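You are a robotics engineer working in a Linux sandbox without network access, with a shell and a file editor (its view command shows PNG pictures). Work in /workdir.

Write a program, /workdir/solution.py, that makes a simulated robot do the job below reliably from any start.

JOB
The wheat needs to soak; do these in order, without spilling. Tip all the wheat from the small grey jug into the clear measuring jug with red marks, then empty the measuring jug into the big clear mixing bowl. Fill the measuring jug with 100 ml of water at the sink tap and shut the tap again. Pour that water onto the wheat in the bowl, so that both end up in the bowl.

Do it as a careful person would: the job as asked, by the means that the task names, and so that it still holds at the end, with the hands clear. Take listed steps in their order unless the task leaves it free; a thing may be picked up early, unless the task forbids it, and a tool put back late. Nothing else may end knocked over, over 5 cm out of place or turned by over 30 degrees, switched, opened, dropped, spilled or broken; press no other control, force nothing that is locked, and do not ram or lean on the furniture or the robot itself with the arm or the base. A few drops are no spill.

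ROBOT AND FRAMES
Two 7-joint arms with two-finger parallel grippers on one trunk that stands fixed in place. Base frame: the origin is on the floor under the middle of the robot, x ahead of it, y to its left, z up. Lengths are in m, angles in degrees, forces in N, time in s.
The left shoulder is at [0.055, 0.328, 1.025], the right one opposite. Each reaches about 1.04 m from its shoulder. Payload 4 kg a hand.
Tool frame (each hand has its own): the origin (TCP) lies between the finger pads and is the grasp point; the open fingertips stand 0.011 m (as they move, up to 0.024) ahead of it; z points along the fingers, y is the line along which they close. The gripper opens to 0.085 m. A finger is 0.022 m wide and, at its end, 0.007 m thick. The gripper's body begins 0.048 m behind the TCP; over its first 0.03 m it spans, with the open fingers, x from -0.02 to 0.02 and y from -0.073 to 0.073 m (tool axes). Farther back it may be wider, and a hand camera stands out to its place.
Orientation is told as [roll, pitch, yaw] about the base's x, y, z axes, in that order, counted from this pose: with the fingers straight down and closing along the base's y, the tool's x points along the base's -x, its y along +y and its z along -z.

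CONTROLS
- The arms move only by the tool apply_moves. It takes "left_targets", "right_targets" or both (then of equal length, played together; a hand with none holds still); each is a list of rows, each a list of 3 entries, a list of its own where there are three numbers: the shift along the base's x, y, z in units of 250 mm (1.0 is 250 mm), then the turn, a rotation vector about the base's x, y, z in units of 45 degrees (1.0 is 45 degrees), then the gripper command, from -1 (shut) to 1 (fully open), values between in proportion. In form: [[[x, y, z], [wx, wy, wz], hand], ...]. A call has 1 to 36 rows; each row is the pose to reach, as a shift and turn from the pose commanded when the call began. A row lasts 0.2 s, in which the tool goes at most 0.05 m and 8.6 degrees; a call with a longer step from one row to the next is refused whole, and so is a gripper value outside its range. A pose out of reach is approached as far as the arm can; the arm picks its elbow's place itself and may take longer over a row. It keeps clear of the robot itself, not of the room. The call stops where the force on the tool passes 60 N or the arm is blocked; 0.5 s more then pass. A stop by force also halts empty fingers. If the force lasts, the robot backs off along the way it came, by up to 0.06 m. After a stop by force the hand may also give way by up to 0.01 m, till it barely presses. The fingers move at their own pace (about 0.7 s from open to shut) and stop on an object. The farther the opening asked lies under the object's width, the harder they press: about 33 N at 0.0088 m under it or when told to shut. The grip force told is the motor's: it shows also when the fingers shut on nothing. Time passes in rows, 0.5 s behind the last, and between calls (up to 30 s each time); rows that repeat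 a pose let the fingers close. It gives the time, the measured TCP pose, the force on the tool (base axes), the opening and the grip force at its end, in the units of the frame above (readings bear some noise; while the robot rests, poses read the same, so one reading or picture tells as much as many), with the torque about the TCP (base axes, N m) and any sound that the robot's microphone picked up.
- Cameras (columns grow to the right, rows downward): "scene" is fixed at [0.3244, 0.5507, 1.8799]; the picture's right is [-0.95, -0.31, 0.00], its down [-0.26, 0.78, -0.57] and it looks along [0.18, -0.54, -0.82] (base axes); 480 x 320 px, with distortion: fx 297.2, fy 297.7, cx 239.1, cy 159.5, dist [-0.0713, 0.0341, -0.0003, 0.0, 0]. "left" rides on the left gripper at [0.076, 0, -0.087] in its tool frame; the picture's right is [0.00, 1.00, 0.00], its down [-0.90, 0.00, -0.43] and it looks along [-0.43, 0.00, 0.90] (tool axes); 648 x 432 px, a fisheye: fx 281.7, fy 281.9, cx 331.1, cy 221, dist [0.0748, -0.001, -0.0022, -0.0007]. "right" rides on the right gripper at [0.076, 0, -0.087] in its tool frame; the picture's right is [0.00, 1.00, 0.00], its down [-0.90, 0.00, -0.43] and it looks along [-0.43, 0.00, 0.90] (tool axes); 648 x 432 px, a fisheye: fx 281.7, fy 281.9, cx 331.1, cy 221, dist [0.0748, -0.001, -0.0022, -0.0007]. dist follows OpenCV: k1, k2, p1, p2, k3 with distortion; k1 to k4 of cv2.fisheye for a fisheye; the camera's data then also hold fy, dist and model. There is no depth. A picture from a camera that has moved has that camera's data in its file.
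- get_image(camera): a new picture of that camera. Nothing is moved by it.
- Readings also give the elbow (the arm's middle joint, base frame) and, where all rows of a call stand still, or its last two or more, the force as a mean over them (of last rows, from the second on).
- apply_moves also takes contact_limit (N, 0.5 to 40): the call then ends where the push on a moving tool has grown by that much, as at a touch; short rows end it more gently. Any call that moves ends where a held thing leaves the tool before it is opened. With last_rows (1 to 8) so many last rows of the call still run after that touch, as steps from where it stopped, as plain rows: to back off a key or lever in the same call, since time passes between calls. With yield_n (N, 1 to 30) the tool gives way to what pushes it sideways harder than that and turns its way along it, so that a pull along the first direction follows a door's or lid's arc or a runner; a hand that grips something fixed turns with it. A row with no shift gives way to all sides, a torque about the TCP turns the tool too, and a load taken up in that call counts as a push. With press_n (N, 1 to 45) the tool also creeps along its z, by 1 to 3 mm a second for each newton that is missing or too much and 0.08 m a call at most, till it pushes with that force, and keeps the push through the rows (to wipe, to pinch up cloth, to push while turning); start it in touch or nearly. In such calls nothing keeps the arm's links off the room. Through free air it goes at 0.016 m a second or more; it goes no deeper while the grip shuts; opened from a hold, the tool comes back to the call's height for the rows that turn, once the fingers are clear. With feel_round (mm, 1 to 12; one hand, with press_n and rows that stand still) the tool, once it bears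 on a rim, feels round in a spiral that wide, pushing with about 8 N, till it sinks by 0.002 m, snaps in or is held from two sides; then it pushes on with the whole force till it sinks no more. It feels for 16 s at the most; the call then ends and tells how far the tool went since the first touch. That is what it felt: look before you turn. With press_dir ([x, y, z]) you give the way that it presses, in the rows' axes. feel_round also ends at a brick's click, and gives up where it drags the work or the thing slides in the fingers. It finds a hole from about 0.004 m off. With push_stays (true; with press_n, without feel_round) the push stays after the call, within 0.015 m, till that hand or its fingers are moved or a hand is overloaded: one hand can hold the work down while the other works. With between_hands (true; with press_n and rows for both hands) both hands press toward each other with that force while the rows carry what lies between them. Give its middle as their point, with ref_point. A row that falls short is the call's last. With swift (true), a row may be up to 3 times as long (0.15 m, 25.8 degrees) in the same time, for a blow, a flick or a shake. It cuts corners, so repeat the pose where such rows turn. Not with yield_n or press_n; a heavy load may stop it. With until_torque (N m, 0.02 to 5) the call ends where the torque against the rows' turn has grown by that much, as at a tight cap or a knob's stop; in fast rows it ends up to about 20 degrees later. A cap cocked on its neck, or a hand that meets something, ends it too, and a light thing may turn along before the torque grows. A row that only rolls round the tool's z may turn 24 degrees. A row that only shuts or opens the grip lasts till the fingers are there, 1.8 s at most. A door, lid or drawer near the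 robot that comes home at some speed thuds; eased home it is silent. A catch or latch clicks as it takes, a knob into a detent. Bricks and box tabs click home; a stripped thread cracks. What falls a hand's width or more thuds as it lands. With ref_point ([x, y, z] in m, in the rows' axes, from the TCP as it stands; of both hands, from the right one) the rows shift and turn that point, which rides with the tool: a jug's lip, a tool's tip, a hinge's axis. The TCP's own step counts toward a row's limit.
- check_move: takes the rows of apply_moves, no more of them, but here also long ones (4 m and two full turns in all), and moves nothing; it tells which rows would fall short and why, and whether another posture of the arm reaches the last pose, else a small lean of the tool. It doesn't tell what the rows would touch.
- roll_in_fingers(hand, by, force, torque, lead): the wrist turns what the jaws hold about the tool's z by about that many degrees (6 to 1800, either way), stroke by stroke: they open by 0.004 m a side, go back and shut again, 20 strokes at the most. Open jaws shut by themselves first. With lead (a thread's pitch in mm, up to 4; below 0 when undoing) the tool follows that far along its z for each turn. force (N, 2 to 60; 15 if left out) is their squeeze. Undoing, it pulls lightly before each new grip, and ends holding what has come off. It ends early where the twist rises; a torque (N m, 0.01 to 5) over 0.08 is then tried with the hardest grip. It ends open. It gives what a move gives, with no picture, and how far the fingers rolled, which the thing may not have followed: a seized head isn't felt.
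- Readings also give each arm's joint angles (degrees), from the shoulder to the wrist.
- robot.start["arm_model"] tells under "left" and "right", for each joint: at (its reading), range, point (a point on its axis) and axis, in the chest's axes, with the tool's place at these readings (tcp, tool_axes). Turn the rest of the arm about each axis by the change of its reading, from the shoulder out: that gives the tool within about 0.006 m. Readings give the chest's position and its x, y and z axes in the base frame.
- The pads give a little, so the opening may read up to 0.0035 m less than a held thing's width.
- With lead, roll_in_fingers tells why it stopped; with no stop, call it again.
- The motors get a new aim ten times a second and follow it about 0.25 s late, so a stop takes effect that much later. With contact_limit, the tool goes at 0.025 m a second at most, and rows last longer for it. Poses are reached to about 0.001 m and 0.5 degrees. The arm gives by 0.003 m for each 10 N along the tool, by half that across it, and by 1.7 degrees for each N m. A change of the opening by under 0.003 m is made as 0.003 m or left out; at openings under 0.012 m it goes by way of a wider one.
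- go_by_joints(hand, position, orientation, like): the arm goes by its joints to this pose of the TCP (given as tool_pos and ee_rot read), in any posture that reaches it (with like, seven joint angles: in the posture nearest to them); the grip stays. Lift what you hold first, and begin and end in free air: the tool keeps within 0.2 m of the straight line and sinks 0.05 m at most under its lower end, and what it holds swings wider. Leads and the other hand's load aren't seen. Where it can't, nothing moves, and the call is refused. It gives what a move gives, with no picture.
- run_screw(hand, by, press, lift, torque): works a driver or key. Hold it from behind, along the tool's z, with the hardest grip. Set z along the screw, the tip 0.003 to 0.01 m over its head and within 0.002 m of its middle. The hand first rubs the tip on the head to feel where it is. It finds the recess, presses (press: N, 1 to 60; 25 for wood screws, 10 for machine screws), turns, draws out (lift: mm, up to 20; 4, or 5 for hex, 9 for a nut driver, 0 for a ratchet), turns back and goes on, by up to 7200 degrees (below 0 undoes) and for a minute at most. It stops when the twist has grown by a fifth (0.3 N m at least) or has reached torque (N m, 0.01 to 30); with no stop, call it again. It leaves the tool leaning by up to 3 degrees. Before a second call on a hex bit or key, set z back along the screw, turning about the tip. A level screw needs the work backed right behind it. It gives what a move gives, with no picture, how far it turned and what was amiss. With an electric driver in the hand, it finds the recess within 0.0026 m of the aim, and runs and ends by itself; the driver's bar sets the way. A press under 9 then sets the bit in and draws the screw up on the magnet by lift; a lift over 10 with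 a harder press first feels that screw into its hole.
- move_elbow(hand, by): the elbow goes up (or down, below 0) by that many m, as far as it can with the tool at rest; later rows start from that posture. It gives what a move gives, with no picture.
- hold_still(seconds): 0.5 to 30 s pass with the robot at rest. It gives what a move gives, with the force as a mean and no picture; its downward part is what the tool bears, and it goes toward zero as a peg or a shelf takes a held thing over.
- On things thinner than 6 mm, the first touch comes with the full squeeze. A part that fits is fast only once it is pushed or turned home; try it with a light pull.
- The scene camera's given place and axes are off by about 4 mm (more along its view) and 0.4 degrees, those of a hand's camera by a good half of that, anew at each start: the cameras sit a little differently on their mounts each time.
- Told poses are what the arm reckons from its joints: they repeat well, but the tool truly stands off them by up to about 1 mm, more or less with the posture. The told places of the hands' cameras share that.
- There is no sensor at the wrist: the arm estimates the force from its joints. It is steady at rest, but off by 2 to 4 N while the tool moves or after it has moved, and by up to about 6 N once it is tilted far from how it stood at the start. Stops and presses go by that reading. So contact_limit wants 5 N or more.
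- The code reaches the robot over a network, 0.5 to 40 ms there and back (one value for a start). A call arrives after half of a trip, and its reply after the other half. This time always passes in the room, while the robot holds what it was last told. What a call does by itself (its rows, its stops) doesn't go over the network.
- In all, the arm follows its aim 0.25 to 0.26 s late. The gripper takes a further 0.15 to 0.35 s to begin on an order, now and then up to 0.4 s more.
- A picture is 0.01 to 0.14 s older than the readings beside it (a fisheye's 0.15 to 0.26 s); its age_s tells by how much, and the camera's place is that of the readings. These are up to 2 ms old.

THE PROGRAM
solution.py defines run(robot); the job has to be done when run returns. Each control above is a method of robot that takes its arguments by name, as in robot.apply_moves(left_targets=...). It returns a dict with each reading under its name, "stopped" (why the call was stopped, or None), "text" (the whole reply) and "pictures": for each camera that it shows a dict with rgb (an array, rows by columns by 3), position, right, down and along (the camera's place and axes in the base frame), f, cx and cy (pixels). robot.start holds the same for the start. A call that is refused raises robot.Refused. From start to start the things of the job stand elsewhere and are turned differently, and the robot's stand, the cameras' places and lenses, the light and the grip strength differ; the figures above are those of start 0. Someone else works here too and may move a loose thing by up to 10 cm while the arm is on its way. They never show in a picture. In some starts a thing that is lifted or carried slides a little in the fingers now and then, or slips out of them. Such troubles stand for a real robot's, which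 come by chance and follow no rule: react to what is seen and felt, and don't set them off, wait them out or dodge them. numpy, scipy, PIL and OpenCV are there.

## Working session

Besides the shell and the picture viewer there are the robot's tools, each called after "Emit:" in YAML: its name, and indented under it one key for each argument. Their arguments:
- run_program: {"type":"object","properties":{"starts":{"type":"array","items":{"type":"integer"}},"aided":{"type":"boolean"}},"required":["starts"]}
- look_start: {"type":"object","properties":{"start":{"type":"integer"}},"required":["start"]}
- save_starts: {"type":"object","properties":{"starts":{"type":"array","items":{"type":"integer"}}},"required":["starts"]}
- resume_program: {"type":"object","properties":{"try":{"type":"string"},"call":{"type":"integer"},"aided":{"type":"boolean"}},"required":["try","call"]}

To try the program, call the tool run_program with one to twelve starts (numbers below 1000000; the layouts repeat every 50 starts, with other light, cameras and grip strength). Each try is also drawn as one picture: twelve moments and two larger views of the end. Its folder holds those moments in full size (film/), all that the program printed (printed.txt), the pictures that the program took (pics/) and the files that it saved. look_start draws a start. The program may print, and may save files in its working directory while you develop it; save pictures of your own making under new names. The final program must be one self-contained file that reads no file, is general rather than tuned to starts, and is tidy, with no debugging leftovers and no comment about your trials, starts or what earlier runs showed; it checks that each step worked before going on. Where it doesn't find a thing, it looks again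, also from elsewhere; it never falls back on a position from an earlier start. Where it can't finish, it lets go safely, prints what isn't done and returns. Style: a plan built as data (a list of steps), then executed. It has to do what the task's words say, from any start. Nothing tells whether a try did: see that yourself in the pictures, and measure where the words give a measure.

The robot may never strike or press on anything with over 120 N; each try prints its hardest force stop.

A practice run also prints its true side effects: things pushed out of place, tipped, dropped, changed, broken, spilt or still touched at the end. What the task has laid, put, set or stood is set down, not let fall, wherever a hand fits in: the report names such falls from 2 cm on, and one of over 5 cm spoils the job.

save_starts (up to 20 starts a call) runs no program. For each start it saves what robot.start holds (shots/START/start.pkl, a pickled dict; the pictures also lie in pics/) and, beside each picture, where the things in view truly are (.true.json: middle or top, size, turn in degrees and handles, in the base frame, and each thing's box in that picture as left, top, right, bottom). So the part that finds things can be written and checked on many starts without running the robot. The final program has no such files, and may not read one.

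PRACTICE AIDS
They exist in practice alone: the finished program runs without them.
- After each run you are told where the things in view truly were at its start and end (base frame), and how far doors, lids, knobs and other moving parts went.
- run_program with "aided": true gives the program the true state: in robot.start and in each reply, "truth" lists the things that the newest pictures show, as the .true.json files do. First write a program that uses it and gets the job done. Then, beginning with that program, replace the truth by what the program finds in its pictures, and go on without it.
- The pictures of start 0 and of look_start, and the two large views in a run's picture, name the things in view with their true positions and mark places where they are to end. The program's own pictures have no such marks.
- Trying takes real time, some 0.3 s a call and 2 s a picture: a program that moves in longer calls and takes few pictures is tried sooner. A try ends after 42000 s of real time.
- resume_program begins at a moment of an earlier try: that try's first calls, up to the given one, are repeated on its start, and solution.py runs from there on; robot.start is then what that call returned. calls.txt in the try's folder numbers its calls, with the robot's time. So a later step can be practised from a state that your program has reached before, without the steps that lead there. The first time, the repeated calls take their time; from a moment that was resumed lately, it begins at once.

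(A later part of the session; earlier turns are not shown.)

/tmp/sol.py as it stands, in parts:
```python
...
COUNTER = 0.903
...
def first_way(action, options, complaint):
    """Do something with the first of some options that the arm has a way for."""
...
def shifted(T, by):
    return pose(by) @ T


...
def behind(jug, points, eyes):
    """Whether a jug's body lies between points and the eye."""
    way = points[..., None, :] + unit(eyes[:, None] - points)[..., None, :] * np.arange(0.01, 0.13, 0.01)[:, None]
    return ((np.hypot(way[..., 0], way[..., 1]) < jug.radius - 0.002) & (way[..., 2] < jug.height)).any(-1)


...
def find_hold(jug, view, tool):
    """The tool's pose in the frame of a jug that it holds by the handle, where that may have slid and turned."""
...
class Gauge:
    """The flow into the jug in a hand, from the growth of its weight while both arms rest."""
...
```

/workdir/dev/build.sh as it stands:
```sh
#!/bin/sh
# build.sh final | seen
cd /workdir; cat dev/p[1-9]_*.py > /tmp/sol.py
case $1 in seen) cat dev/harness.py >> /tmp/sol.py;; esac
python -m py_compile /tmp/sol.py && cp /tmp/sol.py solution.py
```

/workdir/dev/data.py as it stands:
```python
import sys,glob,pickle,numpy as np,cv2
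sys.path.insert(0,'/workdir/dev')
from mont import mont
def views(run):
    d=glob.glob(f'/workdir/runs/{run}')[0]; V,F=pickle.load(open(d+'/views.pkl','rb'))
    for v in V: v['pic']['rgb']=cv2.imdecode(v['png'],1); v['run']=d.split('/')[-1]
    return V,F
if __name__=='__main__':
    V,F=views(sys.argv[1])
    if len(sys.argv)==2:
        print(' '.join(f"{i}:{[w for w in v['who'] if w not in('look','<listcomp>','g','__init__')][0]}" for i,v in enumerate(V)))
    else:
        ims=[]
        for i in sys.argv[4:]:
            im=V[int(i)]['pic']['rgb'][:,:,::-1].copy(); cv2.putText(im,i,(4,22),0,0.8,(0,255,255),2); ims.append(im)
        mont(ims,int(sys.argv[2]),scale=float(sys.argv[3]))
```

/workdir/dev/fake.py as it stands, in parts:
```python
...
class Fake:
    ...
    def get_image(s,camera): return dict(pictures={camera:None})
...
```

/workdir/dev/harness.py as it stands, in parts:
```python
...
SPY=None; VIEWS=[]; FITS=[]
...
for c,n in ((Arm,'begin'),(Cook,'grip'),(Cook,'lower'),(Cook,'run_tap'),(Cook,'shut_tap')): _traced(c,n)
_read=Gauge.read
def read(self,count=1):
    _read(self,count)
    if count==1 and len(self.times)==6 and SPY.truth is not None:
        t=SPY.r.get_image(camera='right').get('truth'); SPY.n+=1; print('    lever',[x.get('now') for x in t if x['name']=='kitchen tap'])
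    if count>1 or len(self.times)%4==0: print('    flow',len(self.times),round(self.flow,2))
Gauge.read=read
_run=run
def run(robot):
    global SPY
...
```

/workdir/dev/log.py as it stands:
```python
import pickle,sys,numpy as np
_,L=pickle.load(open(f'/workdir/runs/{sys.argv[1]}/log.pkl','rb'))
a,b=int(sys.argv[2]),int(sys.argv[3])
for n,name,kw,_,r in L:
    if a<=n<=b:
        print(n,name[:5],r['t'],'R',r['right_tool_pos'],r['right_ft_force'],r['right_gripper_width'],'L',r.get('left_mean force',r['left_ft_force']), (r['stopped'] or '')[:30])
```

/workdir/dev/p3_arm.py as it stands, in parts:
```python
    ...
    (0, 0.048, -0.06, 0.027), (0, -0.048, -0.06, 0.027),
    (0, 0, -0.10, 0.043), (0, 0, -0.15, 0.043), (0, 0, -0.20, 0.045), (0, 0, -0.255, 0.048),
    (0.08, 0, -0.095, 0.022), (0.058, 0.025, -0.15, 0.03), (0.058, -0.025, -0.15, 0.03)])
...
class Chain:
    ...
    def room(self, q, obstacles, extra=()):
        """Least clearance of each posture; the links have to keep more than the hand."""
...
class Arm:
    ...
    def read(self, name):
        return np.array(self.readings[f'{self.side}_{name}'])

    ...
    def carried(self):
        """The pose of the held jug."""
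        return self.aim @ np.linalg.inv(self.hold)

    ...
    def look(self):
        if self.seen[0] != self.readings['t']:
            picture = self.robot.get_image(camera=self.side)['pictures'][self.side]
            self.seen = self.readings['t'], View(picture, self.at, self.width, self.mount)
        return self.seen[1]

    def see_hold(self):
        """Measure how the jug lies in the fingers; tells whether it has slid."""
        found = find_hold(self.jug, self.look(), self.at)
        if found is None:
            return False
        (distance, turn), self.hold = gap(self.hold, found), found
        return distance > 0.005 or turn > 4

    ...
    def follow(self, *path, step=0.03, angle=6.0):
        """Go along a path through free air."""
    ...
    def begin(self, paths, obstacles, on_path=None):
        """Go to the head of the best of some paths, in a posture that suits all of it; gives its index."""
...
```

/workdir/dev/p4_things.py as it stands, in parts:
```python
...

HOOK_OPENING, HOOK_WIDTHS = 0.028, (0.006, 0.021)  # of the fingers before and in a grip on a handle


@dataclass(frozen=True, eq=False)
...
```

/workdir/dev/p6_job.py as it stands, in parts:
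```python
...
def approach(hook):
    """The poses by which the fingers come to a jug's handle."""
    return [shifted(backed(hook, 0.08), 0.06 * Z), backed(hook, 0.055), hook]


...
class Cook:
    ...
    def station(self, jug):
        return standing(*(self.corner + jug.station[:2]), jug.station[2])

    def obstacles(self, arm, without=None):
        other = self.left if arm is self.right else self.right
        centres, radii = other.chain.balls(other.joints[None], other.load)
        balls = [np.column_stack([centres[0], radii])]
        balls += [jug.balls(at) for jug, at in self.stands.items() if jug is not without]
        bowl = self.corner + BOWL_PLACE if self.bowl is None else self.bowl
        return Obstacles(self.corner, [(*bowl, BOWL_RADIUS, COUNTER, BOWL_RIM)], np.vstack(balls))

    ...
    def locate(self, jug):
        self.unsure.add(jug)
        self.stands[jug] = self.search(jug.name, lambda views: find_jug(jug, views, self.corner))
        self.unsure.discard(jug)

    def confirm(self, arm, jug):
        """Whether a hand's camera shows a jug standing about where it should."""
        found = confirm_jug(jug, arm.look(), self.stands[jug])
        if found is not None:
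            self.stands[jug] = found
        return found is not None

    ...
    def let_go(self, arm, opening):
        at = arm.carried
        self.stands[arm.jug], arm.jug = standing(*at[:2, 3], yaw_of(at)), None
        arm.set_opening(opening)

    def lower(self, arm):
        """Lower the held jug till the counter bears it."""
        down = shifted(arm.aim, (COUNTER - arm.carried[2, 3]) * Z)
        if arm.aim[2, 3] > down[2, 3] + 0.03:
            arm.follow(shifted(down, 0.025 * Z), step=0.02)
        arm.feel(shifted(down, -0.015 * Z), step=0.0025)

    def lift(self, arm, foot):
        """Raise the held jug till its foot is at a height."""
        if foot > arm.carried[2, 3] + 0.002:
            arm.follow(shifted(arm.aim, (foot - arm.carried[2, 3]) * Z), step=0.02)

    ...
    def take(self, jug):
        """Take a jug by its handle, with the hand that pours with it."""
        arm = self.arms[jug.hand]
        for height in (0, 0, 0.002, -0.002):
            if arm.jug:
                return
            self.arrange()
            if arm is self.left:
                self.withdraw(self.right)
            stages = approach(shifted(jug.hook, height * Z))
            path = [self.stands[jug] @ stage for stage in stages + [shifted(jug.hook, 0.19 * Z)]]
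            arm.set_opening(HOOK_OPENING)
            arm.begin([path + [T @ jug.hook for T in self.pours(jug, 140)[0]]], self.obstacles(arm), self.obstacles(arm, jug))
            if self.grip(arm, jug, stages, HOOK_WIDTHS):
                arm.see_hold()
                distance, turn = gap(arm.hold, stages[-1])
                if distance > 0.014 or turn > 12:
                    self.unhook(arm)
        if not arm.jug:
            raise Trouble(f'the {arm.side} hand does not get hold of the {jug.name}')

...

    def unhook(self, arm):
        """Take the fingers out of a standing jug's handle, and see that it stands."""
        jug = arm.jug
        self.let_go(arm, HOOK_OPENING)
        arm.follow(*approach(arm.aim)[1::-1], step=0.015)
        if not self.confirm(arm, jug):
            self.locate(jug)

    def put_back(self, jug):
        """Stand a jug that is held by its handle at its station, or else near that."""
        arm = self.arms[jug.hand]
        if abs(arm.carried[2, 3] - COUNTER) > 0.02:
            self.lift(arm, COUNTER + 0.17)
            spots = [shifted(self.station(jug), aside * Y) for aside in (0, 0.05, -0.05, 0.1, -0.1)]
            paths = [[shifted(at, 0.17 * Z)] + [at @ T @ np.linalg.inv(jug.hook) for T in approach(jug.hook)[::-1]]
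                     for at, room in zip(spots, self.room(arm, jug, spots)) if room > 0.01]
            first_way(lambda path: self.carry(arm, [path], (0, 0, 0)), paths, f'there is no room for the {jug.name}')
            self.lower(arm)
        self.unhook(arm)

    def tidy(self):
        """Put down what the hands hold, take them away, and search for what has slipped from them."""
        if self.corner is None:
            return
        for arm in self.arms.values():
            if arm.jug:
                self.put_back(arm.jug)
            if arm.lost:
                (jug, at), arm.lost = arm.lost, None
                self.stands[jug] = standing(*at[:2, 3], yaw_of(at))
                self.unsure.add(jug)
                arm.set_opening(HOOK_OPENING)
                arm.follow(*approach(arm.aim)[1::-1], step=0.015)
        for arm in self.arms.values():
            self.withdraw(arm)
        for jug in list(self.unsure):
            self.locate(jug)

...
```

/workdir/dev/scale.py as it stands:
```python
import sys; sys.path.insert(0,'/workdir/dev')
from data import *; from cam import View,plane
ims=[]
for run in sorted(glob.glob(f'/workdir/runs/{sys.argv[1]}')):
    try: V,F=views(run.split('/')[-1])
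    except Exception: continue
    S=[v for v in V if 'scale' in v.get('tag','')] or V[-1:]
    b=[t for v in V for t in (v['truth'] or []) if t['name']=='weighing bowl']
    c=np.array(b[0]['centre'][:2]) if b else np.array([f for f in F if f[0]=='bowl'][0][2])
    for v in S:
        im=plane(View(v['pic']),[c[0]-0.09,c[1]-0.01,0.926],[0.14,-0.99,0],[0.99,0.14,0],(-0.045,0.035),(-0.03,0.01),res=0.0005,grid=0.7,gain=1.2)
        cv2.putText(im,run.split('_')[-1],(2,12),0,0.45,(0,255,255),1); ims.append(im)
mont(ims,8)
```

```bash
cd /workdir; python - <<'E'
p='dev/p6_job.py'; s=open(p).read()
def rep(a,b,new):
    global s
    i=s.index(a); j=s.index(b,i); s=s[:i]+new+s[j:]
rep('    def unhook(','    def tidy(','''    def unhook(self, arm):
        """Take the fingers out of a standing jug's handle, clear of its arms, and see that it stays behind."""
        jug, middle = arm.jug, COUNTER + arm.jug.hook[2, 3]
        hooks = [shifted(arm.aim, (middle + height - arm.aim[2, 3]) * Z) for height in HOOK_HEIGHTS]
        self.let_go(arm, HOOK_OPENING)
        for above, before, hook in map(approach, hooks):
            arm.follow(hook, step=0.008)
            arm.follow(before, step=0.008)
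            stands = self.confirm(arm, jug)
            if stands or find_hold(jug, arm.look(), arm.at) is None:
                break
        arm.follow(above, step=0.02)
        if not stands:
            self.locate(jug)

    def put_back(self, jug):
        """Stand a jug that is held by its handle at its station, or else near that."""
        arm = self.arms[jug.hand]
        if abs(arm.carried[2, 3] - COUNTER) > 0.02:
            self.lift(arm, COUNTER + 0.17)
            spots = [shifted(self.station(jug), aside * Y) for aside in (0, 0.05, -0.05, 0.1, -0.1)]
            hooks = [at @ jug.hook for at, room in zip(spots, self.room(arm, jug, spots)) if room > 0.01]
            first_way(lambda hook: arm.begin([[shifted(hook, 0.17 * Z)] + approach(hook)[::-1]], self.obstacles(arm)),
                      hooks, f'there is no room for the {jug.name}')
            arm.see_hold()
            self.lower(arm)
        self.unhook(arm)

''')
s=s.replace("for height in (0, 0, 0.002, -0.002):","for height in HOOK_HEIGHTS:")
open(p,'w').write(s)
p='dev/p4_things.py'; s=open(p).read()
s=s.replace("grip on a handle\n","grip on a handle\nHOOK_HEIGHTS = (0.0, 0.0, 0.002, -0.002)           # by which they are raised there, attempt by attempt\n")
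open(p,'w').write(s)
p='dev/p3_arm.py'; s=open(p).read()
s=s.replace("(0, 0, -0.10, 0.043), (0, 0, -0.15, 0.043)","(-0.009, 0, -0.10, 0.046), (0, 0, -0.15, 0.045)")
open(p,'w').write(s)
E
export OMP_NUM_THREADS=1; python dev/fake.py 0 1 2 6 30 37 | cut -c1-200; python dev/scale.py '016*1'; python dev/log.py 016_start1 116 146 | cut -c1-150
```

```text
0 ok t 324 shifts 2 noway 0 swing 33.2 water 100 cpu 14
1 ok t 329 shifts 2 noway 0 swing 35.1 water 100 cpu 21
2 ok t 317 shifts 2 noway 1 swing 31.2 water 100 cpu 12
6 ok t 317 shifts 2 noway 0 swing 29.9 water 100 cpu 16
30 ok t 322 shifts 2 noway 0 swing 29.7 water 100 cpu 17
37 ok t 365 shifts 4 noway 9 swing 34.3 water 100 cpu 20
116 go_by 270.6 R [0.6577, -0.1384, 1.293] [0.9, -1.8, 0.0] 0.0304 L [-1.6, -2.2, -1.9] 
117 go_by 273.1 R [0.7198, 0.005, 1.1802] [0.6, -2.1, 0.5] 0.0304 L [-1.8, -1.0, -1.2] 
118 go_by 275.7 R [0.6703, 0.1228, 1.0515] [0.9, -1.7, 1.4] 0.0304 L [0.0, -1.6, -2.3] 
119 apply 280.4 R [0.764, 0.1597, 1.0526] [0.5, -2.1, 1.5] 0.0304 L [-1.6, -1.4, -2.5] 
120 apply 282.6 R [0.7638, 0.1598, 1.054] [0.7, -1.3, 4.1] 0.0088 L [-1.6, -1.55, -2.55] 
121 apply 283.5 R [0.7652, 0.1601, 1.0596] [1.0, -2.9, -0.7] 0.0088 L [-1.4, -0.9, -2.1] 
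122 hold_ 284.5 R [0.7652, 0.16, 1.0596] [0.7, -3.2, -1.7] 0.0088 L [-1.33, -1.04, -2.09] 
123 hold_ 285.5 R [0.7652, 0.16, 1.0596] [0.7, -3.1, -2.5] 0.0088 L [-1.32, -1.04, -2.17] 
124 hold_ 286.5 R [0.7652, 0.16, 1.0596] [0.7, -3.2, -2.7] 0.0088 L [-1.35, -1.06, -2.21] 
125 hold_ 287.5 R [0.7652, 0.1601, 1.0596] [0.6, -3.1, -2.9] 0.0088 L [-1.35, -1.07, -2.21] 
126 hold_ 288.5 R [0.7652, 0.1601, 1.0597] [0.9, -3.1, -2.9] 0.0088 L [-1.35, -1.06, -2.27] 
127 hold_ 289.5 R [0.7653, 0.1601, 1.0597] [0.8, -3.1, -2.8] 0.0088 L [-1.35, -1.05, -2.33] 
129 hold_ 290.5 R [0.7653, 0.1601, 1.0597] [0.9, -3.1, -2.7] 0.0088 L [-1.36, -1.06, -2.39] 
130 hold_ 291.5 R [0.7653, 0.1601, 1.0597] [0.9, -3.2, -2.7] 0.0088 L [-1.36, -1.05, -2.47] 
131 hold_ 292.5 R [0.7653, 0.1601, 1.0598] [1.0, -3.2, -2.7] 0.0088 L [-1.36, -1.06, -2.53] 
132 hold_ 293.5 R [0.7653, 0.1601, 1.0598] [0.9, -3.1, -2.7] 0.0088 L [-1.35, -1.06, -2.59] 
133 hold_ 294.5 R [0.7653, 0.1601, 1.0598] [0.9, -3.2, -2.6] 0.0088 L [-1.33, -1.05, -2.65] 
134 hold_ 295.5 R [0.7653, 0.1601, 1.0598] [1.0, -3.2, -2.5] 0.0088 L [-1.34, -1.02, -2.72] 
135 hold_ 296.5 R [0.7653, 0.1601, 1.0598] [1.0, -3.3, -2.4] 0.0088 L [-1.36, -1.03, -2.78] 
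136 hold_ 297.5 R [0.7653, 0.1601, 1.0598] [1.2, -3.2, -2.4] 0.0088 L [-1.35, -1.02, -2.84] 
137 apply 299.0 R [0.7637, 0.1596, 1.0543] [2.2, -2.5, 5.0] 0.0092 L [-1.0, -0.2, -2.1] 
138 apply 299.9 R [0.7637, 0.1596, 1.0543] [3.1, -2.9, 6.1] 0.0092 L [-1.1, -0.1, -2.1] 
139 apply 300.9 R [0.7637, 0.1596, 1.0544] [2.6, -2.0, 4.8] 0.0088 L [-1.2, -0.2, -2.1] 
140 apply 302.8 R [0.7634, 0.1598, 1.053] [1.3, -2.0, 1.1] 0.0296 L [-1.04, -0.11, -2.11] 
141 hold_ 303.8 R [0.7634, 0.1598, 1.0529] [1.3, -2.0, 1.1] 0.0296 L [-1.04, -0.11, -2.1] 
142 hold_ 304.8 R [0.7634, 0.1598, 1.0529] [1.3, -2.0, 1.2] 0.0296 L [-1.05, -0.12, -2.11] 
143 hold_ 305.8 R [0.7634, 0.1598, 1.0529] [1.3, -2.0, 1.1] 0.0296 L [-1.06, -0.1, -2.1] 
144 hold_ 306.8 R [0.7634, 0.1598, 1.0529] [1.4, -1.9, 1.2] 0.0296 L [-1.05, -0.09, -2.11] 
145 hold_ 307.8 R [0.7634, 0.1598, 1.0529] [1.4, -1.9, 1.2] 0.0296 L [-1.06, -0.1, -2.14] 
146 apply 310.1 R [0.6708, 0.1225, 1.0524] [0.2, -0.5, 2.6] 0.0296 L [-1.1, -0.6, -1.7] 
```

View /tmp/a.png

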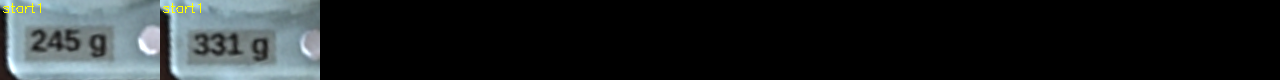

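```bash
cd /workdir; python - <<'E'
p='dev/harness.py'; s=open(p).read()
i=s.index('_read=Gauge.read'); j=s.index('_run=run')
s=s[:i]+'''_read=Gauge.read
def read(self,count=1):
    for _ in range(count):
        _read(self)
        if len(self.times) in (1,6,12) and SPY.truth is not None and SPY.last['right_gripper_width']<0.02:
            t=SPY.r.get_image(camera='right').get('truth'); SPY.n+=1; a=[x.get('now') for x in t if x['name']=='kitchen tap']; print('    lever',SPY.last['t'],a); FITS.append(('lever',[],SPY.last['t'],a,[]))
    if count>1 or len(self.times)%4==0: print('    flow',len(self.times),round(self.flow,2))
Gauge.read=read
'''+s[j:]
open(p,'w').write(s)
E
dev/build.sh seen
```

```text
(no output)
```

Emit:
run_program:
  starts: [0,6,30,4,12,28]
  aided: true

```text
start 0: the simulator could not run this start; take another

start 6: the simulator could not run this start; take another

start 30: the simulator could not run this start; take another

start 4: the program ran to its end; ended at 414 s after 180 calls; force stops 0; side effects: none; picture: runs/018_start4/film.png
truly, at the start (base frame, m): wheat cup middle [0.475, -0.332, 0.941], turned 103.0 degrees; measuring jug middle [0.484, -0.122, 0.975], turned 1.0 degrees; weighing bowl middle [0.76, -0.1, 0.996], turned -90.0 degrees; dishwasher start button middle [0.382, -0.4, 0.771], slid to -0.0 (shut 0.0, open 0.002); kettle switch middle [0.704, -0.261, 0.941], turned to 0.0 degrees (shut 0.0, open 14.0); dishwasher program dial middle [0.373, -0.15, 0.777], turned to 0.0 degrees (shut 0.0, open 240.0); tare button middle [0.664, -0.145, 0.926], slid to -0.0 (shut 0.0, open 0.003); kettle lid middle [0.779, -0.342, 1.118], turned to -0.0 degrees (shut 0.0, open 82.0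); kettle middle [0.752, -0.348, 1.017], turned -165.0 degrees
truly, at the end (base frame, m): wheat cup middle [0.483, -0.349, 0.941], turned -40.0 degrees; measuring jug middle [0.484, -0.137, 0.975], turned 40.0 degrees; weighing bowl middle [0.76, -0.1, 0.996], turned -90.0 degrees; kettle lid middle [0.779, -0.342, 1.118], turned to -0.0 degrees (shut 0.0, open 82.0); kettle switch middle [0.704, -0.261, 0.941], turned to 0.0 degrees (shut 0.0, open 14.0); postcard middle [0.635, -0.085, 1.6], turned -90.0 degrees; right lower cupboard flap middle [0.639, 0.353, 1.636], turned to 0.0 degrees (shut 0.0, open 85.0); tare button middle [0.664, -0.145, 0.926], slid to -0.0 (shut 0.0, open 0.003)
truly, parts that move: dishwasher start button slides from 0 (shut) to 2 (open) mm: -0 at the start, -0 to -0 on the way, -0 at the end; kettle switch turns from 0 (shut) to 14 (open) degrees: 0 at the start, 0 to 0 on the way, 0 at the end; dishwasher program dial turns from 0 (shut) to 240 (open) degrees: 0 at the start, 0 to 0 on the way, 0 at the end; tare button slides from 0 (shut) to 3 (open) mm: -0 at the start, -0 to -0 on the way, -0 at the end; kettle lid turns from 0 (shut) to 82 (open) degrees: -0 at the start, -0 to -0 on the way, -0 at the end; right lower cupboard flap turns from 0 (shut) to 85 (open) degrees: 0 at the start, 0 to 0 on the way, 0 at the end; washer lid turns from 0 (shut) to 95 (open) degrees: -0 at the start, -0 to -0 on the way, -0 at the end; kitchen tap spout turns from -15 (shut) to 55 (open) degrees: -0 at the start, -0.2 to -0 on the way, 0 at the end

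start 12: the simulator could not run this start; take another

start 28: the program ran to its end; ended at 482 s after 214 calls; force stops 0; side effects: none; picture: runs/018_start28/film.png
truly, at the start (base frame, m): wheat cup middle [0.447, -0.354, 0.941], turned 176.0 degrees; measuring jug middle [0.476, -0.186, 0.975], turned -115.0 degrees; weighing bowl middle [0.76, -0.2, 0.996], turned -90.0 degrees; dishwasher program dial middle [0.373, -0.25, 0.777], turned to 0.0 degrees (shut 0.0, open 240.0); tare button middle [0.664, -0.245, 0.926], slid to -0.0 (shut 0.0, open 0.003); kettle switch middle [0.704, -0.361, 0.941], turned to 0.0 degrees (shut 0.0, open 14.0); dishwasher start button middle [0.382, -0.5, 0.771], slid to -0.0 (shut 0.0, open 0.002); dishwasher power button middle [0.382, -0.15, 0.771], slid to -0.0 (shut 0.0, open 0.002); kettle lid middle [0.779, -0.442, 1.118], turned to -0.0 degrees (shut 0.0, open 82.0); kettle middle [0.752, -0.448, 1.017], turned -165.0 degrees
truly, at the end (base frame, m): wheat cup middle [0.482, -0.442, 0.941], turned -40.0 degrees; measuring jug middle [0.502, -0.242, 0.975], turned 39.0 degrees; weighing bowl middle [0.76, -0.2, 0.996], turned -90.0 degrees; kettle lid middle [0.779, -0.442, 1.118], turned to -0.0 degrees (shut 0.0, open 82.0); postcard middle [0.635, -0.185, 1.6], turned -90.0 degrees; kettle switch middle [0.704, -0.361, 0.941], turned to 0.0 degrees (shut 0.0, open 14.0); right lower cupboard flap middle [0.639, 0.253, 1.636], turned to 0.0 degrees (shut 0.0, open 85.0); tare button middle [0.664, -0.245, 0.926], slid to -0.0 (shut 0.0, open 0.003)
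truly, parts that move: dishwasher program dial turns from 0 (shut) to 240 (open) degrees: 0 at the start, 0 to 0 on the way, 0 at the end; tare button slides from 0 (shut) to 3 (open) mm: -0 at the start, -0 to -0 on the way, -0 at the end; kettle switch turns from 0 (shut) to 14 (open) degrees: 0 at the start, 0 to 0 on the way, 0 at the end; dishwasher start button slides from 0 (shut) to 2 (open) mm: -0 at the start, -0 to -0 on the way, -0 at the end; dishwasher power button slides from 0 (shut) to 2 (open) mm: -0 at the start, -0 to -0 on the way, -0 at the end; kettle lid turns from 0 (shut) to 82 (open) degrees: -0 at the start, -0 to -0 on the way, -0 at the end; right lower cupboard flap turns from 0 (shut) to 85 (open) degrees: 0 at the start, 0 to 0 on the way, 0 at the end; kitchen tap spout turns from -15 (shut) to 55 (open) degrees: -0 at the start, -0 to 0.1 on the way, 0 at the end
```

```bash
cd /workdir; free -m; nproc; ls runs/018*; for s in 4 28; do echo == $s; grep . runs/018_start$s/printed.txt | grep -vE "begin|confirm_jug.*err [0-3]mm|stopped in row" | cut -c1-150; done; python dev/scale.py '018*'
```

```text
               total        used        free      shared  buff/cache   available
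Mem:            3984         307        3720          13         161        3677
Swap:              0           0           0
2
runs/018_start0:
pics
printed.txt
solution.py

runs/018_start12:
pics
printed.txt
solution.py

runs/018_start28:
calls.txt
film
film.png
log.pkl
pics
printed.txt
solution.py
views.pkl

runs/018_start30:
pics
printed.txt
solution.py

runs/018_start4:
calls.txt
film
film.png
log.pkl
pics
printed.txt
solution.py
views.pkl

runs/018_start6:
pics
printed.txt
solution.py
== 4
    find_corner [0, 1] t 0.0  [-3.  0.] 
    find_corner [2, 3] t 23.8  [-1. -3.] 
done: find the sink
    find_bowl [2, 3] t 23.8  [-1. -2.] 
    brown 3 [-0.09 -0.07 -0.05] >.35: 0.0
    find_jug [2, 3] t 23.8  measuring jug err 1mm/1d [0.73, 0.55]
    find_jug [2, 3] t 23.8  grey jug err 1mm/1d [0.44, 0.8]
done: find the bowl and the jugs
   grip right n=19 t=42.4 q=[36, 22, 0, 81, 4, 77, -8] w=0.0048 z=1.0329 F=[0.6, -0.4, 0.9]
   lower right n=22 t=48.8 q=[25, 15, -7, 92, 5, 71, 37] w=0.0038 z=1.0339 F=[0.5, -1.2, 0.3]
   grip right n=35 t=71.6 q=[-5, 21, -2, 99, 1, 60, 106] w=0.072 z=0.9479 F=[-0.5, 1.1, 0.9]
   lower right n=38 t=81.7 q=[21, 20, 28, 104, -11, 59, -34] w=0.072 z=0.9483 F=[0.5, -0.2, -1.4]
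done: stand the jugs ready
   grip left n=52 t=109.3 q=[15, 35, -21, 121, 21, -44, 2] w=0.0099 z=0.9994 F=[-2.5, -0.8, 0.5]
    find_hold [12] t 109.3  measuring jug off 4mm/2d [0.68]
   grip right n=64 t=134.8 q=[-50, 48, -2, 121, 98, -80, -11] w=0.0157 z=0.9459 F=[-4.6, -1.8, 0.4]
    find_hold [15] t 134.8  grey jug off 2mm/2d [0.66]
    find_hold [16] t 145.9  grey jug off 4mm/17d [0.67]
    find_hold [17] t 151.5  grey jug off 4mm/16d [0.58]
    find_hold [18] t 180.3  grey jug off 5mm/21d [0.62]
   lower right n=81 t=189.4 q=[-40, 44, 12, 124, 94, -89, -13] w=0.0157 z=0.9717 F=[-4.4, -2.1, 0.8]
    confirm_jug [19] t 195.7  grey jug err 4mm/3d prior 11mm/5d [0.7]
    brown 20 [0.01 0.08 0.21] >.35: 0.0
done: tip the wheat into the measuring jug
    find_hold [21] t 220.4  measuring jug off 17mm/7d [0.48]
    find_hold [22] t 225.6  measuring jug off 11mm/9d [0.56]
    find_hold [23] t 232.3  measuring jug off 16mm/8d [0.47]
    find_bowl [24] t 232.3  [-1. -3.] 
    brown 25 [-0.08  0.02  0.3 ] >.35: 0.05
done: empty the measuring jug into the bowl
    find_hold [26] t 269.8  measuring jug off 18mm/15d [0.65]
    find_hold [27] t 274.0  measuring jug off 14mm/14d [0.54]
    find_hold [28] t 278.6  measuring jug off 18mm/15d [0.6]
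    lever 305.4 [3.2]
    flow 5 5.1
    lever 310.4 [3.2]
    flow 8 5.54
    lever 316.6 [3.3]
    flow 12 5.68
   run_tap right n=142 t=321.7 q=[39, 61, -7, 64, -31, -42, -59] w=0.0093 z=1.0549 F=[-4.7, -2.1, 5.6]
   shut_tap right n=145 t=325.5 q=[39, 62, -7, 64, -30, -42, -59] w=0.0301 z=1.0534 F=[-3.3, -2.8, 1.0]
    flow 5 0.2
done: draw the water and shut the tap
    find_hold [29] t 354.9  measuring jug off 18mm/22d [0.49]
    find_hold [30] t 359.6  measuring jug off 16mm/23d [0.52]
    find_bowl [31] t 359.6  [-2. -1.] 
    brown 32 [-0.03  0.1   0.15] >.35: 0.0
done: pour the water onto the wheat
    find_hold [33] t 391.3  measuring jug off 19mm/27d [0.62]
   lower left n=173 t=398.5 q=[12, 33, -27, 120, 15, -39, 7] w=0.0099 z=1.0226 F=[-1.8, 1.1, -1.4]
done: put the jugs down and take the hands away
== 28
    find_corner [0, 1] t 0.0  [-1. -3.] 
    find_corner [2, 3] t 22.7  [ 1. -2.] 
done: find the sink
    find_bowl [2, 3] t 22.7  [ 1. -1.] 
    brown 3 [-0.04 -0.02  0.01] >.35: 0.0
    find_jug [2, 3] t 22.7  measuring jug err 3mm/2d [0.54, 0.67]
    find_jug [2, 3] t 22.7  grey jug err 5mm/0d [0.76, 0.89]
done: find the bowl and the jugs
    confirm_jug [4] t 38.5 NONE measuring jug err None prior 53mm/2d [0.28]
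    find_jug [5, 6] t 43.4  measuring jug err 2mm/1d [0.35, 0.71]
   grip right n=17 t=43.4 q=[0, -20, 2, 94, 6, 67, -8] w=0.0405 z=1.2694 F=[-0.5, -1.0, 0.8]
   grip right n=26 t=67.3 q=[30, 24, 0, 82, 17, 83, -130] w=0.0054 z=1.0332 F=[-1.3, -0.3, 1.6]
   lower right n=29 t=77.6 q=[-18, 22, -18, 86, -12, 68, 65] w=0.0054 z=1.0332 F=[-1.7, 0.3, 3.7]
   grip right n=42 t=99.7 q=[-9, 20, -5, 87, -17, 68, 67] w=0.0054 z=1.0331 F=[0.6, 1.6, 4.0]
   lower right n=45 t=105.7 q=[1, 22, -8, 84, -15, 66, 54] w=0.0054 z=1.0329 F=[1.4, 0.4, 2.6]
   grip right n=57 t=126.7 q=[-9, 20, -7, 101, 3, 59, -1] w=0.0724 z=0.9478 F=[1.6, 0.6, 2.7]
   lower right n=60 t=135.7 q=[-38, 24, -35, 99, 15, 62, 134] w=0.07 z=0.9558 F=[0.4, 0.6, 2.9]
   grip right n=73 t=160.6 q=[4, 22, -3, 84, -16, 66, 54] w=0.0054 z=1.0334 F=[0.3, 0.3, 2.8]
   lower right n=76 t=166.6 q=[-7, 21, -2, 86, -18, 70, 70] w=0.0054 z=1.0330 F=[0.1, -1.6, 3.9]
done: stand the jugs ready
   grip left n=90 t=193.3 q=[33, 39, -10, 108, 18, -38, -5] w=0.0099 z=0.9996 F=[0.4, -0.6, 6.5]
    find_hold [21] t 193.3  measuring jug off 3mm/1d [0.59]
    confirm_jug [23] t 215.1  grey jug err 4mm/2d prior 2mm/2d [0.69]
   grip right n=103 t=221.9 q=[-59, 51, -3, 105, 108, -84, -23] w=0.0156 z=0.9457 F=[-0.4, 0.3, 3.1]
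    find_hold [24] t 221.9  grey jug off 2mm/3d [0.69]
    find_hold [25] t 232.9  grey jug off 3mm/3d [0.63]
    find_hold [26] t 262.4  grey jug off 3mm/8d [0.68]
   lower right n=119 t=272.1 q=[-54, 51, 4, 108, 103, -88, -20] w=0.0156 z=0.9474 F=[-0.6, -0.6, 2.1]
    confirm_jug [27] t 277.8  grey jug err 4mm/3d prior 2mm/6d [0.72]
    brown 28 [0.05 0.15 0.29] >.35: 0.03
done: tip the wheat into the measuring jug
    find_hold [29] t 302.4 NONE measuring jug off None [0.43]
    find_bowl [30] t 302.4  [-1. -1.] 
    brown 31 [-0.03  0.06  0.35] >.35: 0.1
done: empty the measuring jug into the bowl
    find_hold [32] t 342.9  measuring jug off 7mm/2d [0.57]
    lever 371.2 [2.9]
    flow 5 1.72
    lever 376.3 [3.1]
    flow 8 4.65
    lever 382.4 [3.3]
    flow 12 5.56
    flow 16 5.33
   run_tap right n=175 t=388.0 q=[32, 54, -4, 80, -17, -47, -75] w=0.0092 z=1.0546 F=[2.0, -2.2, 3.6]
   shut_tap right n=178 t=392.7 q=[32, 55, -4, 80, -17, -47, -75] w=0.0296 z=1.0537 F=[0.9, -0.9, 1.2]
    flow 5 0.0
done: draw the water and shut the tap
    find_hold [33] t 420.4  measuring jug off 12mm/3d [0.45]
    find_hold [34] t 425.5 NONE measuring jug off None [0.44]
    find_bowl [35] t 425.5  [-1. -3.] 
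    brown 36 [0.03 0.19 0.26] >.35: 0.0
done: pour the water onto the wheat
    find_hold [37] t 458.3  measuring jug off 6mm/5d [0.63]
   lower left n=207 t=467.2 q=[51, 36, 12, 110, 16, -41, -18] w=0.0095 z=1.0098 F=[1.0, -1.6, 4.1]
done: put the jugs down and take the hands away
```

View /tmp/a.png

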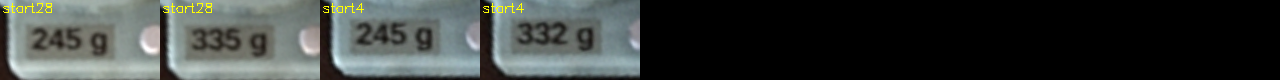

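```bash
cd /workdir; for s in 0 6 30 4 12 28; do echo == $s; ls -la --time-style=full-iso runs/018_start$s | cut -c24-100; ls --time-style=full-iso -lt runs/018_start$s/pics | sed -n '2p;$p' | cut -c24-100; grep . runs/018_start$s/printed.txt | tail -3 | cut -c1-200; done; ls -la --time-style=full-iso runs/016*/printed.txt runs/016*/solution.py runs/017*/printed.txt| cut -c24-120; dmesg 2>/dev/null | tail -5
```

```text
== 0

nt  4096 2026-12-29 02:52:55.796782584 +0000 .
nt  4096 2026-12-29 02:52:55.292782607 +0000 ..
nt 12288 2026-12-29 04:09:20.376138349 +0000 .link
nt  4096 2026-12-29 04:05:57.418693246 +0000 pics
nt  5818 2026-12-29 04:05:57.548585805 +0000 printed.txt
nt 64646 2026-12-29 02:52:55.300572884 +0000 solution.py
t    270 1970-01-01 00:00:00.000000000 +0000 000_left.json
t 460298 1970-01-01 00:00:00.000000000 +0000 196_right.png
   begin left n=158 t=359.5 q=[26, 26, 0, 98, -37, -32, 27] w=0.0097 z=1.1966 F=[0.7, 0.6, -5.2]
    find_hold [28] t 359.5  measuring jug off 14mm/11d [0.54]
    find_bowl [29] t 359.5  [-1. -1.] 
== 6

nt  4096 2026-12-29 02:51:21.868786803 +0000 .
nt  4096 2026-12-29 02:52:55.292782607 +0000 ..
nt 12288 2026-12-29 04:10:01.565484444 +0000 .link
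nt  4096 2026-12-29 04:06:26.625834787 +0000 pics
nt  6059 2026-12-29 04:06:26.780584492 +0000 printed.txt
nt 64646 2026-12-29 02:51:20.606359883 +0000 solution.py
t    271 1970-01-01 00:00:00.000000000 +0000 000_left.json
t 470263 1970-01-01 00:00:00.000000000 +0000 204_right.png
   begin left n=164 t=367.8 q=[26, 36, 11, 67, 36, 11, -46] w=0.0097 z=1.1938 F=[-2.1, 1.3, -1.5]
    find_hold [30] t 367.8 NONE measuring jug off None [0.39]
    find_bowl [31] t 367.8  [-1.  1.] 
== 30

nt  4096 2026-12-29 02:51:20.080786883 +0000 .
nt  4096 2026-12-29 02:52:55.292782607 +0000 ..
nt 12288 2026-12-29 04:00:04.291905065 +0000 .link
nt  4096 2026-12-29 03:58:25.031579921 +0000 pics
nt  5309 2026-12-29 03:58:25.252606117 +0000 printed.txt
nt 64646 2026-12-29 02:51:19.501768874 +0000 solution.py
t    271 1970-01-01 00:00:00.000000000 +0000 000_left.json
t 413387 1970-01-01 00:00:00.000000000 +0000 187_right.png
   begin left n=151 t=337.2 q=[35, 38, 27, 71, 28, 0, -47] w=0.0097 z=1.1932 F=[0.5, 0.6, -2.7]
    find_hold [25] t 337.2  measuring jug off 7mm/5d [0.48]
    find_bowl [26] t 337.2  [-4. -1.] 
== 4

nt     4096 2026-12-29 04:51:02.760464317 +0000 .
nt     4096 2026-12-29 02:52:55.292782607 +0000 ..
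nt     4119 1970-01-01 00:00:00.000000000 +0000 calls.txt
nt     4096 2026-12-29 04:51:02.680464320 +0000 film
nt  1635776 1970-01-01 00:00:00.000000000 +0000 film.png
nt   212921 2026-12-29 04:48:45.816470467 +0000 log.pkl
nt     4096 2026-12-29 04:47:46.847439087 +0000 pics
nt    10250 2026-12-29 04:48:45.848470465 +0000 printed.txt
nt    64646 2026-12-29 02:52:55.298865406 +0000 solution.py
nt 14228099 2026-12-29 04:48:45.840470466 +0000 views.pkl
t    271 1970-01-01 00:00:00.000000000 +0000 000_left.json
t 323610 1970-01-01 00:00:00.000000000 +0000 215_left.png
    confirm_jug [34] t 404.6  measuring jug err 1mm/0d prior 24mm/1d [0.73]
   begin left n=180 t=413.8 q=[5, -20, -6, 94, -1, 66, -1] w=0.0282 z=1.2698 F=[-3.1, -0.3, 0.7]
done: put the jugs down and take the hands away
== 12

nt  4096 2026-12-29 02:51:18.908786935 +0000 .
nt  4096 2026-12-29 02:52:55.292782607 +0000 ..
nt 12288 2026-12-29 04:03:50.278701374 +0000 .link
nt  4096 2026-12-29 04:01:35.335237762 +0000 pics
nt  5267 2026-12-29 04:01:35.512597573 +0000 printed.txt
nt 64646 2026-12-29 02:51:18.342462326 +0000 solution.py
t    271 1970-01-01 00:00:00.000000000 +0000 000_left.json
t 385880 1970-01-01 00:00:00.000000000 +0000 192_right.png
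   begin left n=154 t=343.1 q=[36, 45, 19, 54, 26, 13, -43] w=0.0095 z=1.1901 F=[0.5, -1.1, -2.3]
    find_hold [24] t 343.1  measuring jug off 6mm/4d [0.55]
    find_bowl [25] t 343.1  [-4. -2.] 
== 28

nt     4096 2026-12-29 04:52:38.028460038 +0000 .
nt     4096 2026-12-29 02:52:55.292782607 +0000 ..
nt     4932 1970-01-01 00:00:00.000000000 +0000 calls.txt
nt     4096 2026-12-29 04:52:37.968460041 +0000 film
nt  1551379 1970-01-01 00:00:00.000000000 +0000 film.png
nt   258604 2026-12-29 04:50:18.040592291 +0000 log.pkl
nt     4096 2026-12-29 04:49:14.782085901 +0000 pics
nt    11934 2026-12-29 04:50:18.064466324 +0000 printed.txt
nt    64646 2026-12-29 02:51:19.492786909 +0000 solution.py
nt 15933611 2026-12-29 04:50:18.064466324 +0000 views.pkl
t    272 1970-01-01 00:00:00.000000000 +0000 000_left.json
t 385004 1970-01-01 00:00:00.000000000 +0000 251_left.png
    confirm_jug [38] t 473.1  measuring jug err 1mm/0d prior 6mm/5d [0.7]
   begin left n=214 t=482.4 q=[34, -13, -6, 90, 19, 68, -32] w=0.0275 z=1.2699 F=[1.9, 0.7, 0.7]
done: put the jugs down and take the hands away
t 11947 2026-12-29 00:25:22.713872262 +0000 runs/016_start0/printed.txt
t 64013 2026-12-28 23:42:33.018883715 +0000 runs/016_start0/solution.py
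t  9471 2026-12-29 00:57:09.863143921 +0000 runs/016_start1/printed.txt
t 64013 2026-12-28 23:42:28.064305761 +0000 runs/016_start1/solution.py
t 12015 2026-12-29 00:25:10.805871759 +0000 runs/016_start30/printed.txt
t 64013 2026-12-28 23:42:35.000574272 +0000 runs/016_start30/solution.py
t 13564 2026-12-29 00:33:17.465892286 +0000 runs/016_start6/printed.txt
t 64013 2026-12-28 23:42:31.913763830 +0000 runs/016_start6/solution.py
t  5134 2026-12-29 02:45:08.839179830 +0000 runs/017_start19/printed.txt
```

```bash
cd /workdir; for d in runs/01[2-8]*; do a=$(stat -c %Y $d/solution.py); b=$(stat -c %Y $d/printed.txt); echo $d $(( (b-a)/60 )) min $(tail -1 $d/calls.txt 2>/dev/null); done; for s in 0 6 30 12; do echo == $s; grep . runs/018_start$s/printed.txt | grep -vE "begin|confirm_jug.*err [0-4]mm|stopped in row|find_(corner|bowl)" | cut -c1-130 | tail -n +7; done
```

```text
runs/012_start11 14 min 62 122.0 s apply_moves
runs/012_start2 13 min 60 110.8 s apply_moves
runs/013_start11 63 min 162 325.4 s go_by_joints
runs/013_start2 59 min 154 313.6 s go_by_joints
runs/014_start0 60 min 167 344.2 s go_by_joints
runs/014_start1 62 min 182 374.5 s go_by_joints
runs/014_start19 61 min 160 336.1 s go_by_joints
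runs/014_start25 59 min 162 333.9 s go_by_joints
runs/014_start30 16 min 64 136.5 s apply_moves
runs/014_start6 37 min 133 265.7 s hold_still
runs/015_start6 43 min 160 277.3 s get_image
runs/016_start0 42 min 148 293.6 s get_image
runs/016_start1 74 min 171 380.1 s go_by_joints
runs/016_start30 42 min 146 294.1 s get_image
runs/016_start6 50 min 176 357.1 s get_image
runs/017_start19 6 min 35 80.8 s go_by_joints
runs/018_start0 73 min
runs/018_start12 70 min
runs/018_start28 118 min 214 482.4 s go_by_joints
runs/018_start30 67 min
runs/018_start4 115 min 180 413.8 s go_by_joints
runs/018_start6 75 min
== 0
   lower right n=23 t=55.9 q=[2, 22, -16, 83, 2, 76, -8] w=0.0047 z=1.0332 F=[-0.7, -0.5, 1.8]
   grip right n=36 t=82.0 q=[-6, 21, -2, 100, 1, 59, 124] w=0.072 z=0.9479 F=[0.2, -0.5, -0.9]
   lower right n=40 t=92.9 q=[23, 20, 30, 103, -12, 60, -33] w=0.0712 z=0.9521 F=[-1.1, 0.2, -1.4]
done: stand the jugs ready
   grip left n=54 t=120.5 q=[17, 35, -17, 118, 28, -43, -5] w=0.0101 z=0.9997 F=[1.7, 0.6, 0.1]
    find_hold [12] t 120.5  measuring jug off 8mm/2d [0.65]
   grip right n=66 t=147.6 q=[-51, 48, -3, 122, 97, -79, -10] w=0.0156 z=0.9457 F=[0.0, -3.7, -1.4]
    find_hold [15] t 147.6  grey jug off 2mm/2d [0.69]
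    find_hold [16] t 158.3  grey jug off 3mm/5d [0.64]
    find_hold [17] t 163.7  grey jug off 2mm/6d [0.61]
    find_hold [18] t 192.3  grey jug off 2mm/6d [0.71]
   lower right n=83 t=202.2 q=[-45, 48, 5, 123, 94, -85, -9] w=0.0156 z=0.9451 F=[-0.4, -2.2, -3.0]
    brown 20 [0.   0.08 0.2 ] >.35: 0.0
done: tip the wheat into the measuring jug
    find_hold [21] t 232.6  measuring jug off 12mm/4d [0.5]
    find_hold [22] t 237.2  measuring jug off 11mm/5d [0.5]
    brown 24 [-0.09  0.03  0.26] >.35: 0.03
done: empty the measuring jug into the bowl
    find_hold [25] t 273.2  measuring jug off 14mm/12d [0.57]
    find_hold [26] t 277.9  measuring jug off 16mm/15d [0.5]
    lever 304.8 [3.1]
    flow 5 3.27
    lever 309.9 [3.2]
    flow 8 4.82
    lever 316.1 [3.2]
    flow 12 5.22
    flow 16 5.32
   run_tap right n=141 t=322.5 q=[38, 62, -8, 63, -30, -42, -59] w=0.0091 z=1.0554 F=[-0.8, -1.4, 0.8]
   shut_tap right n=144 t=326.3 q=[38, 62, -8, 63, -30, -42, -59] w=0.0296 z=1.0533 F=[-0.2, -2.7, -1.5]
    flow 5 0.0
done: draw the water and shut the tap
    find_hold [27] t 354.8  measuring jug off 11mm/12d [0.62]
    find_hold [28] t 359.5  measuring jug off 14mm/11d [0.54]
== 6
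    find_jug [5, 6] t 45.4  measuring jug err 4mm/0d [0.28, 0.65]
   grip right n=18 t=45.4 q=[1, -7, -10, 85, 7, 63, -12] w=0.0395 z=1.2703 F=[0.9, -0.6, 0.2]
   grip right n=27 t=66.8 q=[34, 39, 20, 57, 5, 93, -126] w=0.0055 z=1.0327 F=[-0.3, 0.1, 2.3]
   lower right n=31 t=78.9 q=[-4, 36, -21, 63, -4, 74, 48] w=0.0055 z=1.0360 F=[0.2, -0.5, 0.8]
   grip right n=43 t=98.6 q=[-5, 33, -3, 80, 1, 68, 52] w=0.072 z=0.9478 F=[0.1, 0.9, 1.6]
   lower right n=46 t=106.5 q=[12, 31, 19, 83, -10, 68, -36] w=0.0699 z=0.9552 F=[0.1, 0.4, -0.5]
done: stand the jugs ready
   grip left n=60 t=134.0 q=[9, 44, -16, 97, 59, -37, -29] w=0.0101 z=0.9999 F=[0.0, -2.2, 1.1]
    find_hold [15] t 134.0  measuring jug off 6mm/2d [0.6]
   grip right n=72 t=159.3 q=[-40, 51, -3, 107, 91, -77, -22] w=0.0156 z=0.9458 F=[1.4, -2.7, 1.3]
    find_hold [18] t 159.3  grey jug off 1mm/2d [0.64]
    find_hold [19] t 170.9  grey jug off 3mm/3d [0.65]
    find_hold [20] t 202.6  grey jug off 1mm/6d [0.69]
   lower right n=88 t=212.9 q=[-33, 50, 8, 110, 85, -84, -21] w=0.0152 z=0.9465 F=[2.5, -2.3, 0.8]
    brown 22 [-0.02  0.08  0.21] >.35: 0.0
done: tip the wheat into the measuring jug
    find_hold [23] t 244.1  measuring jug off 8mm/3d [0.47]
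    brown 25 [-0.11 -0.02  0.31] >.35: 0.04
done: empty the measuring jug into the bowl
    find_hold [26] t 279.2  measuring jug off 10mm/6d [0.44]
    find_hold [27] t 283.6  measuring jug off 8mm/6d [0.44]
    find_hold [28] t 287.6 NONE measuring jug off None [0.44]
    lever 313.6 [3.0]
    flow 5 3.37
    lever 318.9 [3.0]
    flow 8 5.14
    lever 325.1 [3.1]
    flow 12 5.04
    flow 16 5.11
   run_tap right n=147 t=332.0 q=[36, 74, -3, 33, -40, -23, -49] w=0.0087 z=1.0548 F=[3.6, -0.1, 2.8]
   shut_tap right n=150 t=335.9 q=[36, 74, -3, 33, -39, -24, -50] w=0.0296 z=1.0537 F=[1.8, -2.8, -0.5]
    flow 5 0.0
done: draw the water and shut the tap
    find_hold [29] t 363.4  measuring jug off 9mm/4d [0.45]
    find_hold [30] t 367.8 NONE measuring jug off None [0.39]
== 30
   lower right n=22 t=56.6 q=[-17, 51, -76, 60, 46, 96, 149] w=0.0032 z=1.0368 F=[1.0, 0.5, 0.7]
   grip right n=34 t=78.8 q=[-20, 31, -17, 84, 10, 66, 133] w=0.072 z=0.9480 F=[1.6, 0.1, 2.4]
   lower right n=38 t=90.4 q=[15, 32, 24, 84, -13, 68, -34] w=0.072 z=0.9481 F=[2.4, 1.4, -0.3]
done: stand the jugs ready
   grip left n=52 t=116.4 q=[-8, 52, -51, 102, 15, -24, 28] w=0.0099 z=0.9995 F=[-1.0, -0.3, 1.8]
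    find_hold [12] t 116.4  measuring jug off 3mm/1d [0.62]
   grip right n=65 t=141.8 q=[-40, 51, -4, 108, 90, -76, -21] w=0.0155 z=0.9460 F=[0.9, -4.0, 3.8]
    find_hold [15] t 141.8  grey jug off 2mm/2d [0.68]
    find_hold [16] t 152.8  grey jug off 3mm/5d [0.59]
    find_hold [17] t 182.4  grey jug off 1mm/10d [0.66]
   lower right n=80 t=193.0 q=[-33, 50, 7, 110, 85, -84, -21] w=0.0155 z=0.9476 F=[-0.9, -2.1, 2.0]
    brown 19 [-0.03  0.07  0.2 ] >.35: 0.0
done: tip the wheat into the measuring jug
    find_hold [20] t 223.0 NONE measuring jug off None [0.39]
    brown 22 [-0.1   0.01  0.26] >.35: 0.01
done: empty the measuring jug into the bowl
    find_hold [23] t 258.5  measuring jug off 8mm/3d [0.54]
    find_hold [24] t 262.8  measuring jug off 8mm/5d [0.54]
    lever 288.6 [2.9]
    flow 5 1.83
    lever 293.7 [3.0]
    lever 295.6 [4.3]
    flow 5 7.08
    lever 300.8 [4.3]
    flow 8 7.83
   run_tap right n=137 t=305.5 q=[36, 74, -2, 32, -41, -23, -49] w=0.0088 z=1.0558 F=[-0.8, -0.1, 8.0]
   shut_tap right n=140 t=310.3 q=[36, 74, -2, 32, -42, -23, -48] w=0.0295 z=1.0558 F=[0.3, -0.5, 4.4]
    flow 5 0.69
done: draw the water and shut the tap
    find_hold [25] t 337.2  measuring jug off 7mm/5d [0.48]
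== 12
   lower right n=25 t=63.8 q=[-38, 41, -50, 80, 32, 73, 121] w=0.072 z=0.9480 F=[-0.4, -2.5, 1.0]
   grip right n=40 t=94.5 q=[19, 20, -5, 88, 15, 59, -56] w=0.0056 z=1.0329 F=[-1.0, -0.9, 1.1]
   lower right n=43 t=102.5 q=[-18, 37, -28, 63, -1, 76, 56] w=0.0056 z=1.0328 F=[-0.3, -1.6, 1.9]
done: stand the jugs ready
   grip left n=57 t=128.0 q=[13, 50, -34, 92, 18, -24, 12] w=0.0101 z=0.9996 F=[-0.6, -0.8, 1.6]
    find_hold [12] t 128.0  measuring jug off 4mm/2d [0.59]
   grip right n=70 t=154.2 q=[-48, 54, -1, 95, 98, -82, -31] w=0.0157 z=0.9464 F=[-2.2, -1.9, -0.6]
    find_hold [15] t 154.2  grey jug off 2mm/2d [0.7]
    find_hold [16] t 163.8  grey jug off 2mm/2d [0.59]
    find_hold [17] t 193.5  grey jug off 2mm/3d [0.71]
   lower right n=85 t=203.2 q=[-46, 55, 3, 95, 96, -85, -30] w=0.0157 z=0.9441 F=[-1.2, -3.5, -0.1]
    brown 19 [-0.   0.1  0.2] >.35: 0.0
done: tip the wheat into the measuring jug
    find_hold [20] t 232.8  measuring jug off 6mm/3d [0.58]
    brown 22 [-0.09  0.    0.27] >.35: 0.01
done: empty the measuring jug into the bowl
    find_hold [23] t 269.8  measuring jug off 3mm/3d [0.62]
    lever 296.1 [3.2]
    flow 5 2.55
    lever 301.2 [3.3]
    flow 8 5.1
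    lever 307.2 [3.4]
    flow 12 5.47
    flow 16 5.55
   run_tap right n=139 t=313.2 q=[28, 64, -5, 56, -14, -32, -73] w=0.0092 z=1.0547 F=[-0.9, -3.8, 2.2]
   shut_tap right n=142 t=317.1 q=[28, 64, -5, 56, -14, -33, -73] w=0.0297 z=1.0535 F=[-2.8, -1.9, -1.2]
    flow 5 0.31
done: draw the water and shut the tap
    find_hold [24] t 343.1  measuring jug off 6mm/4d [0.55]
```

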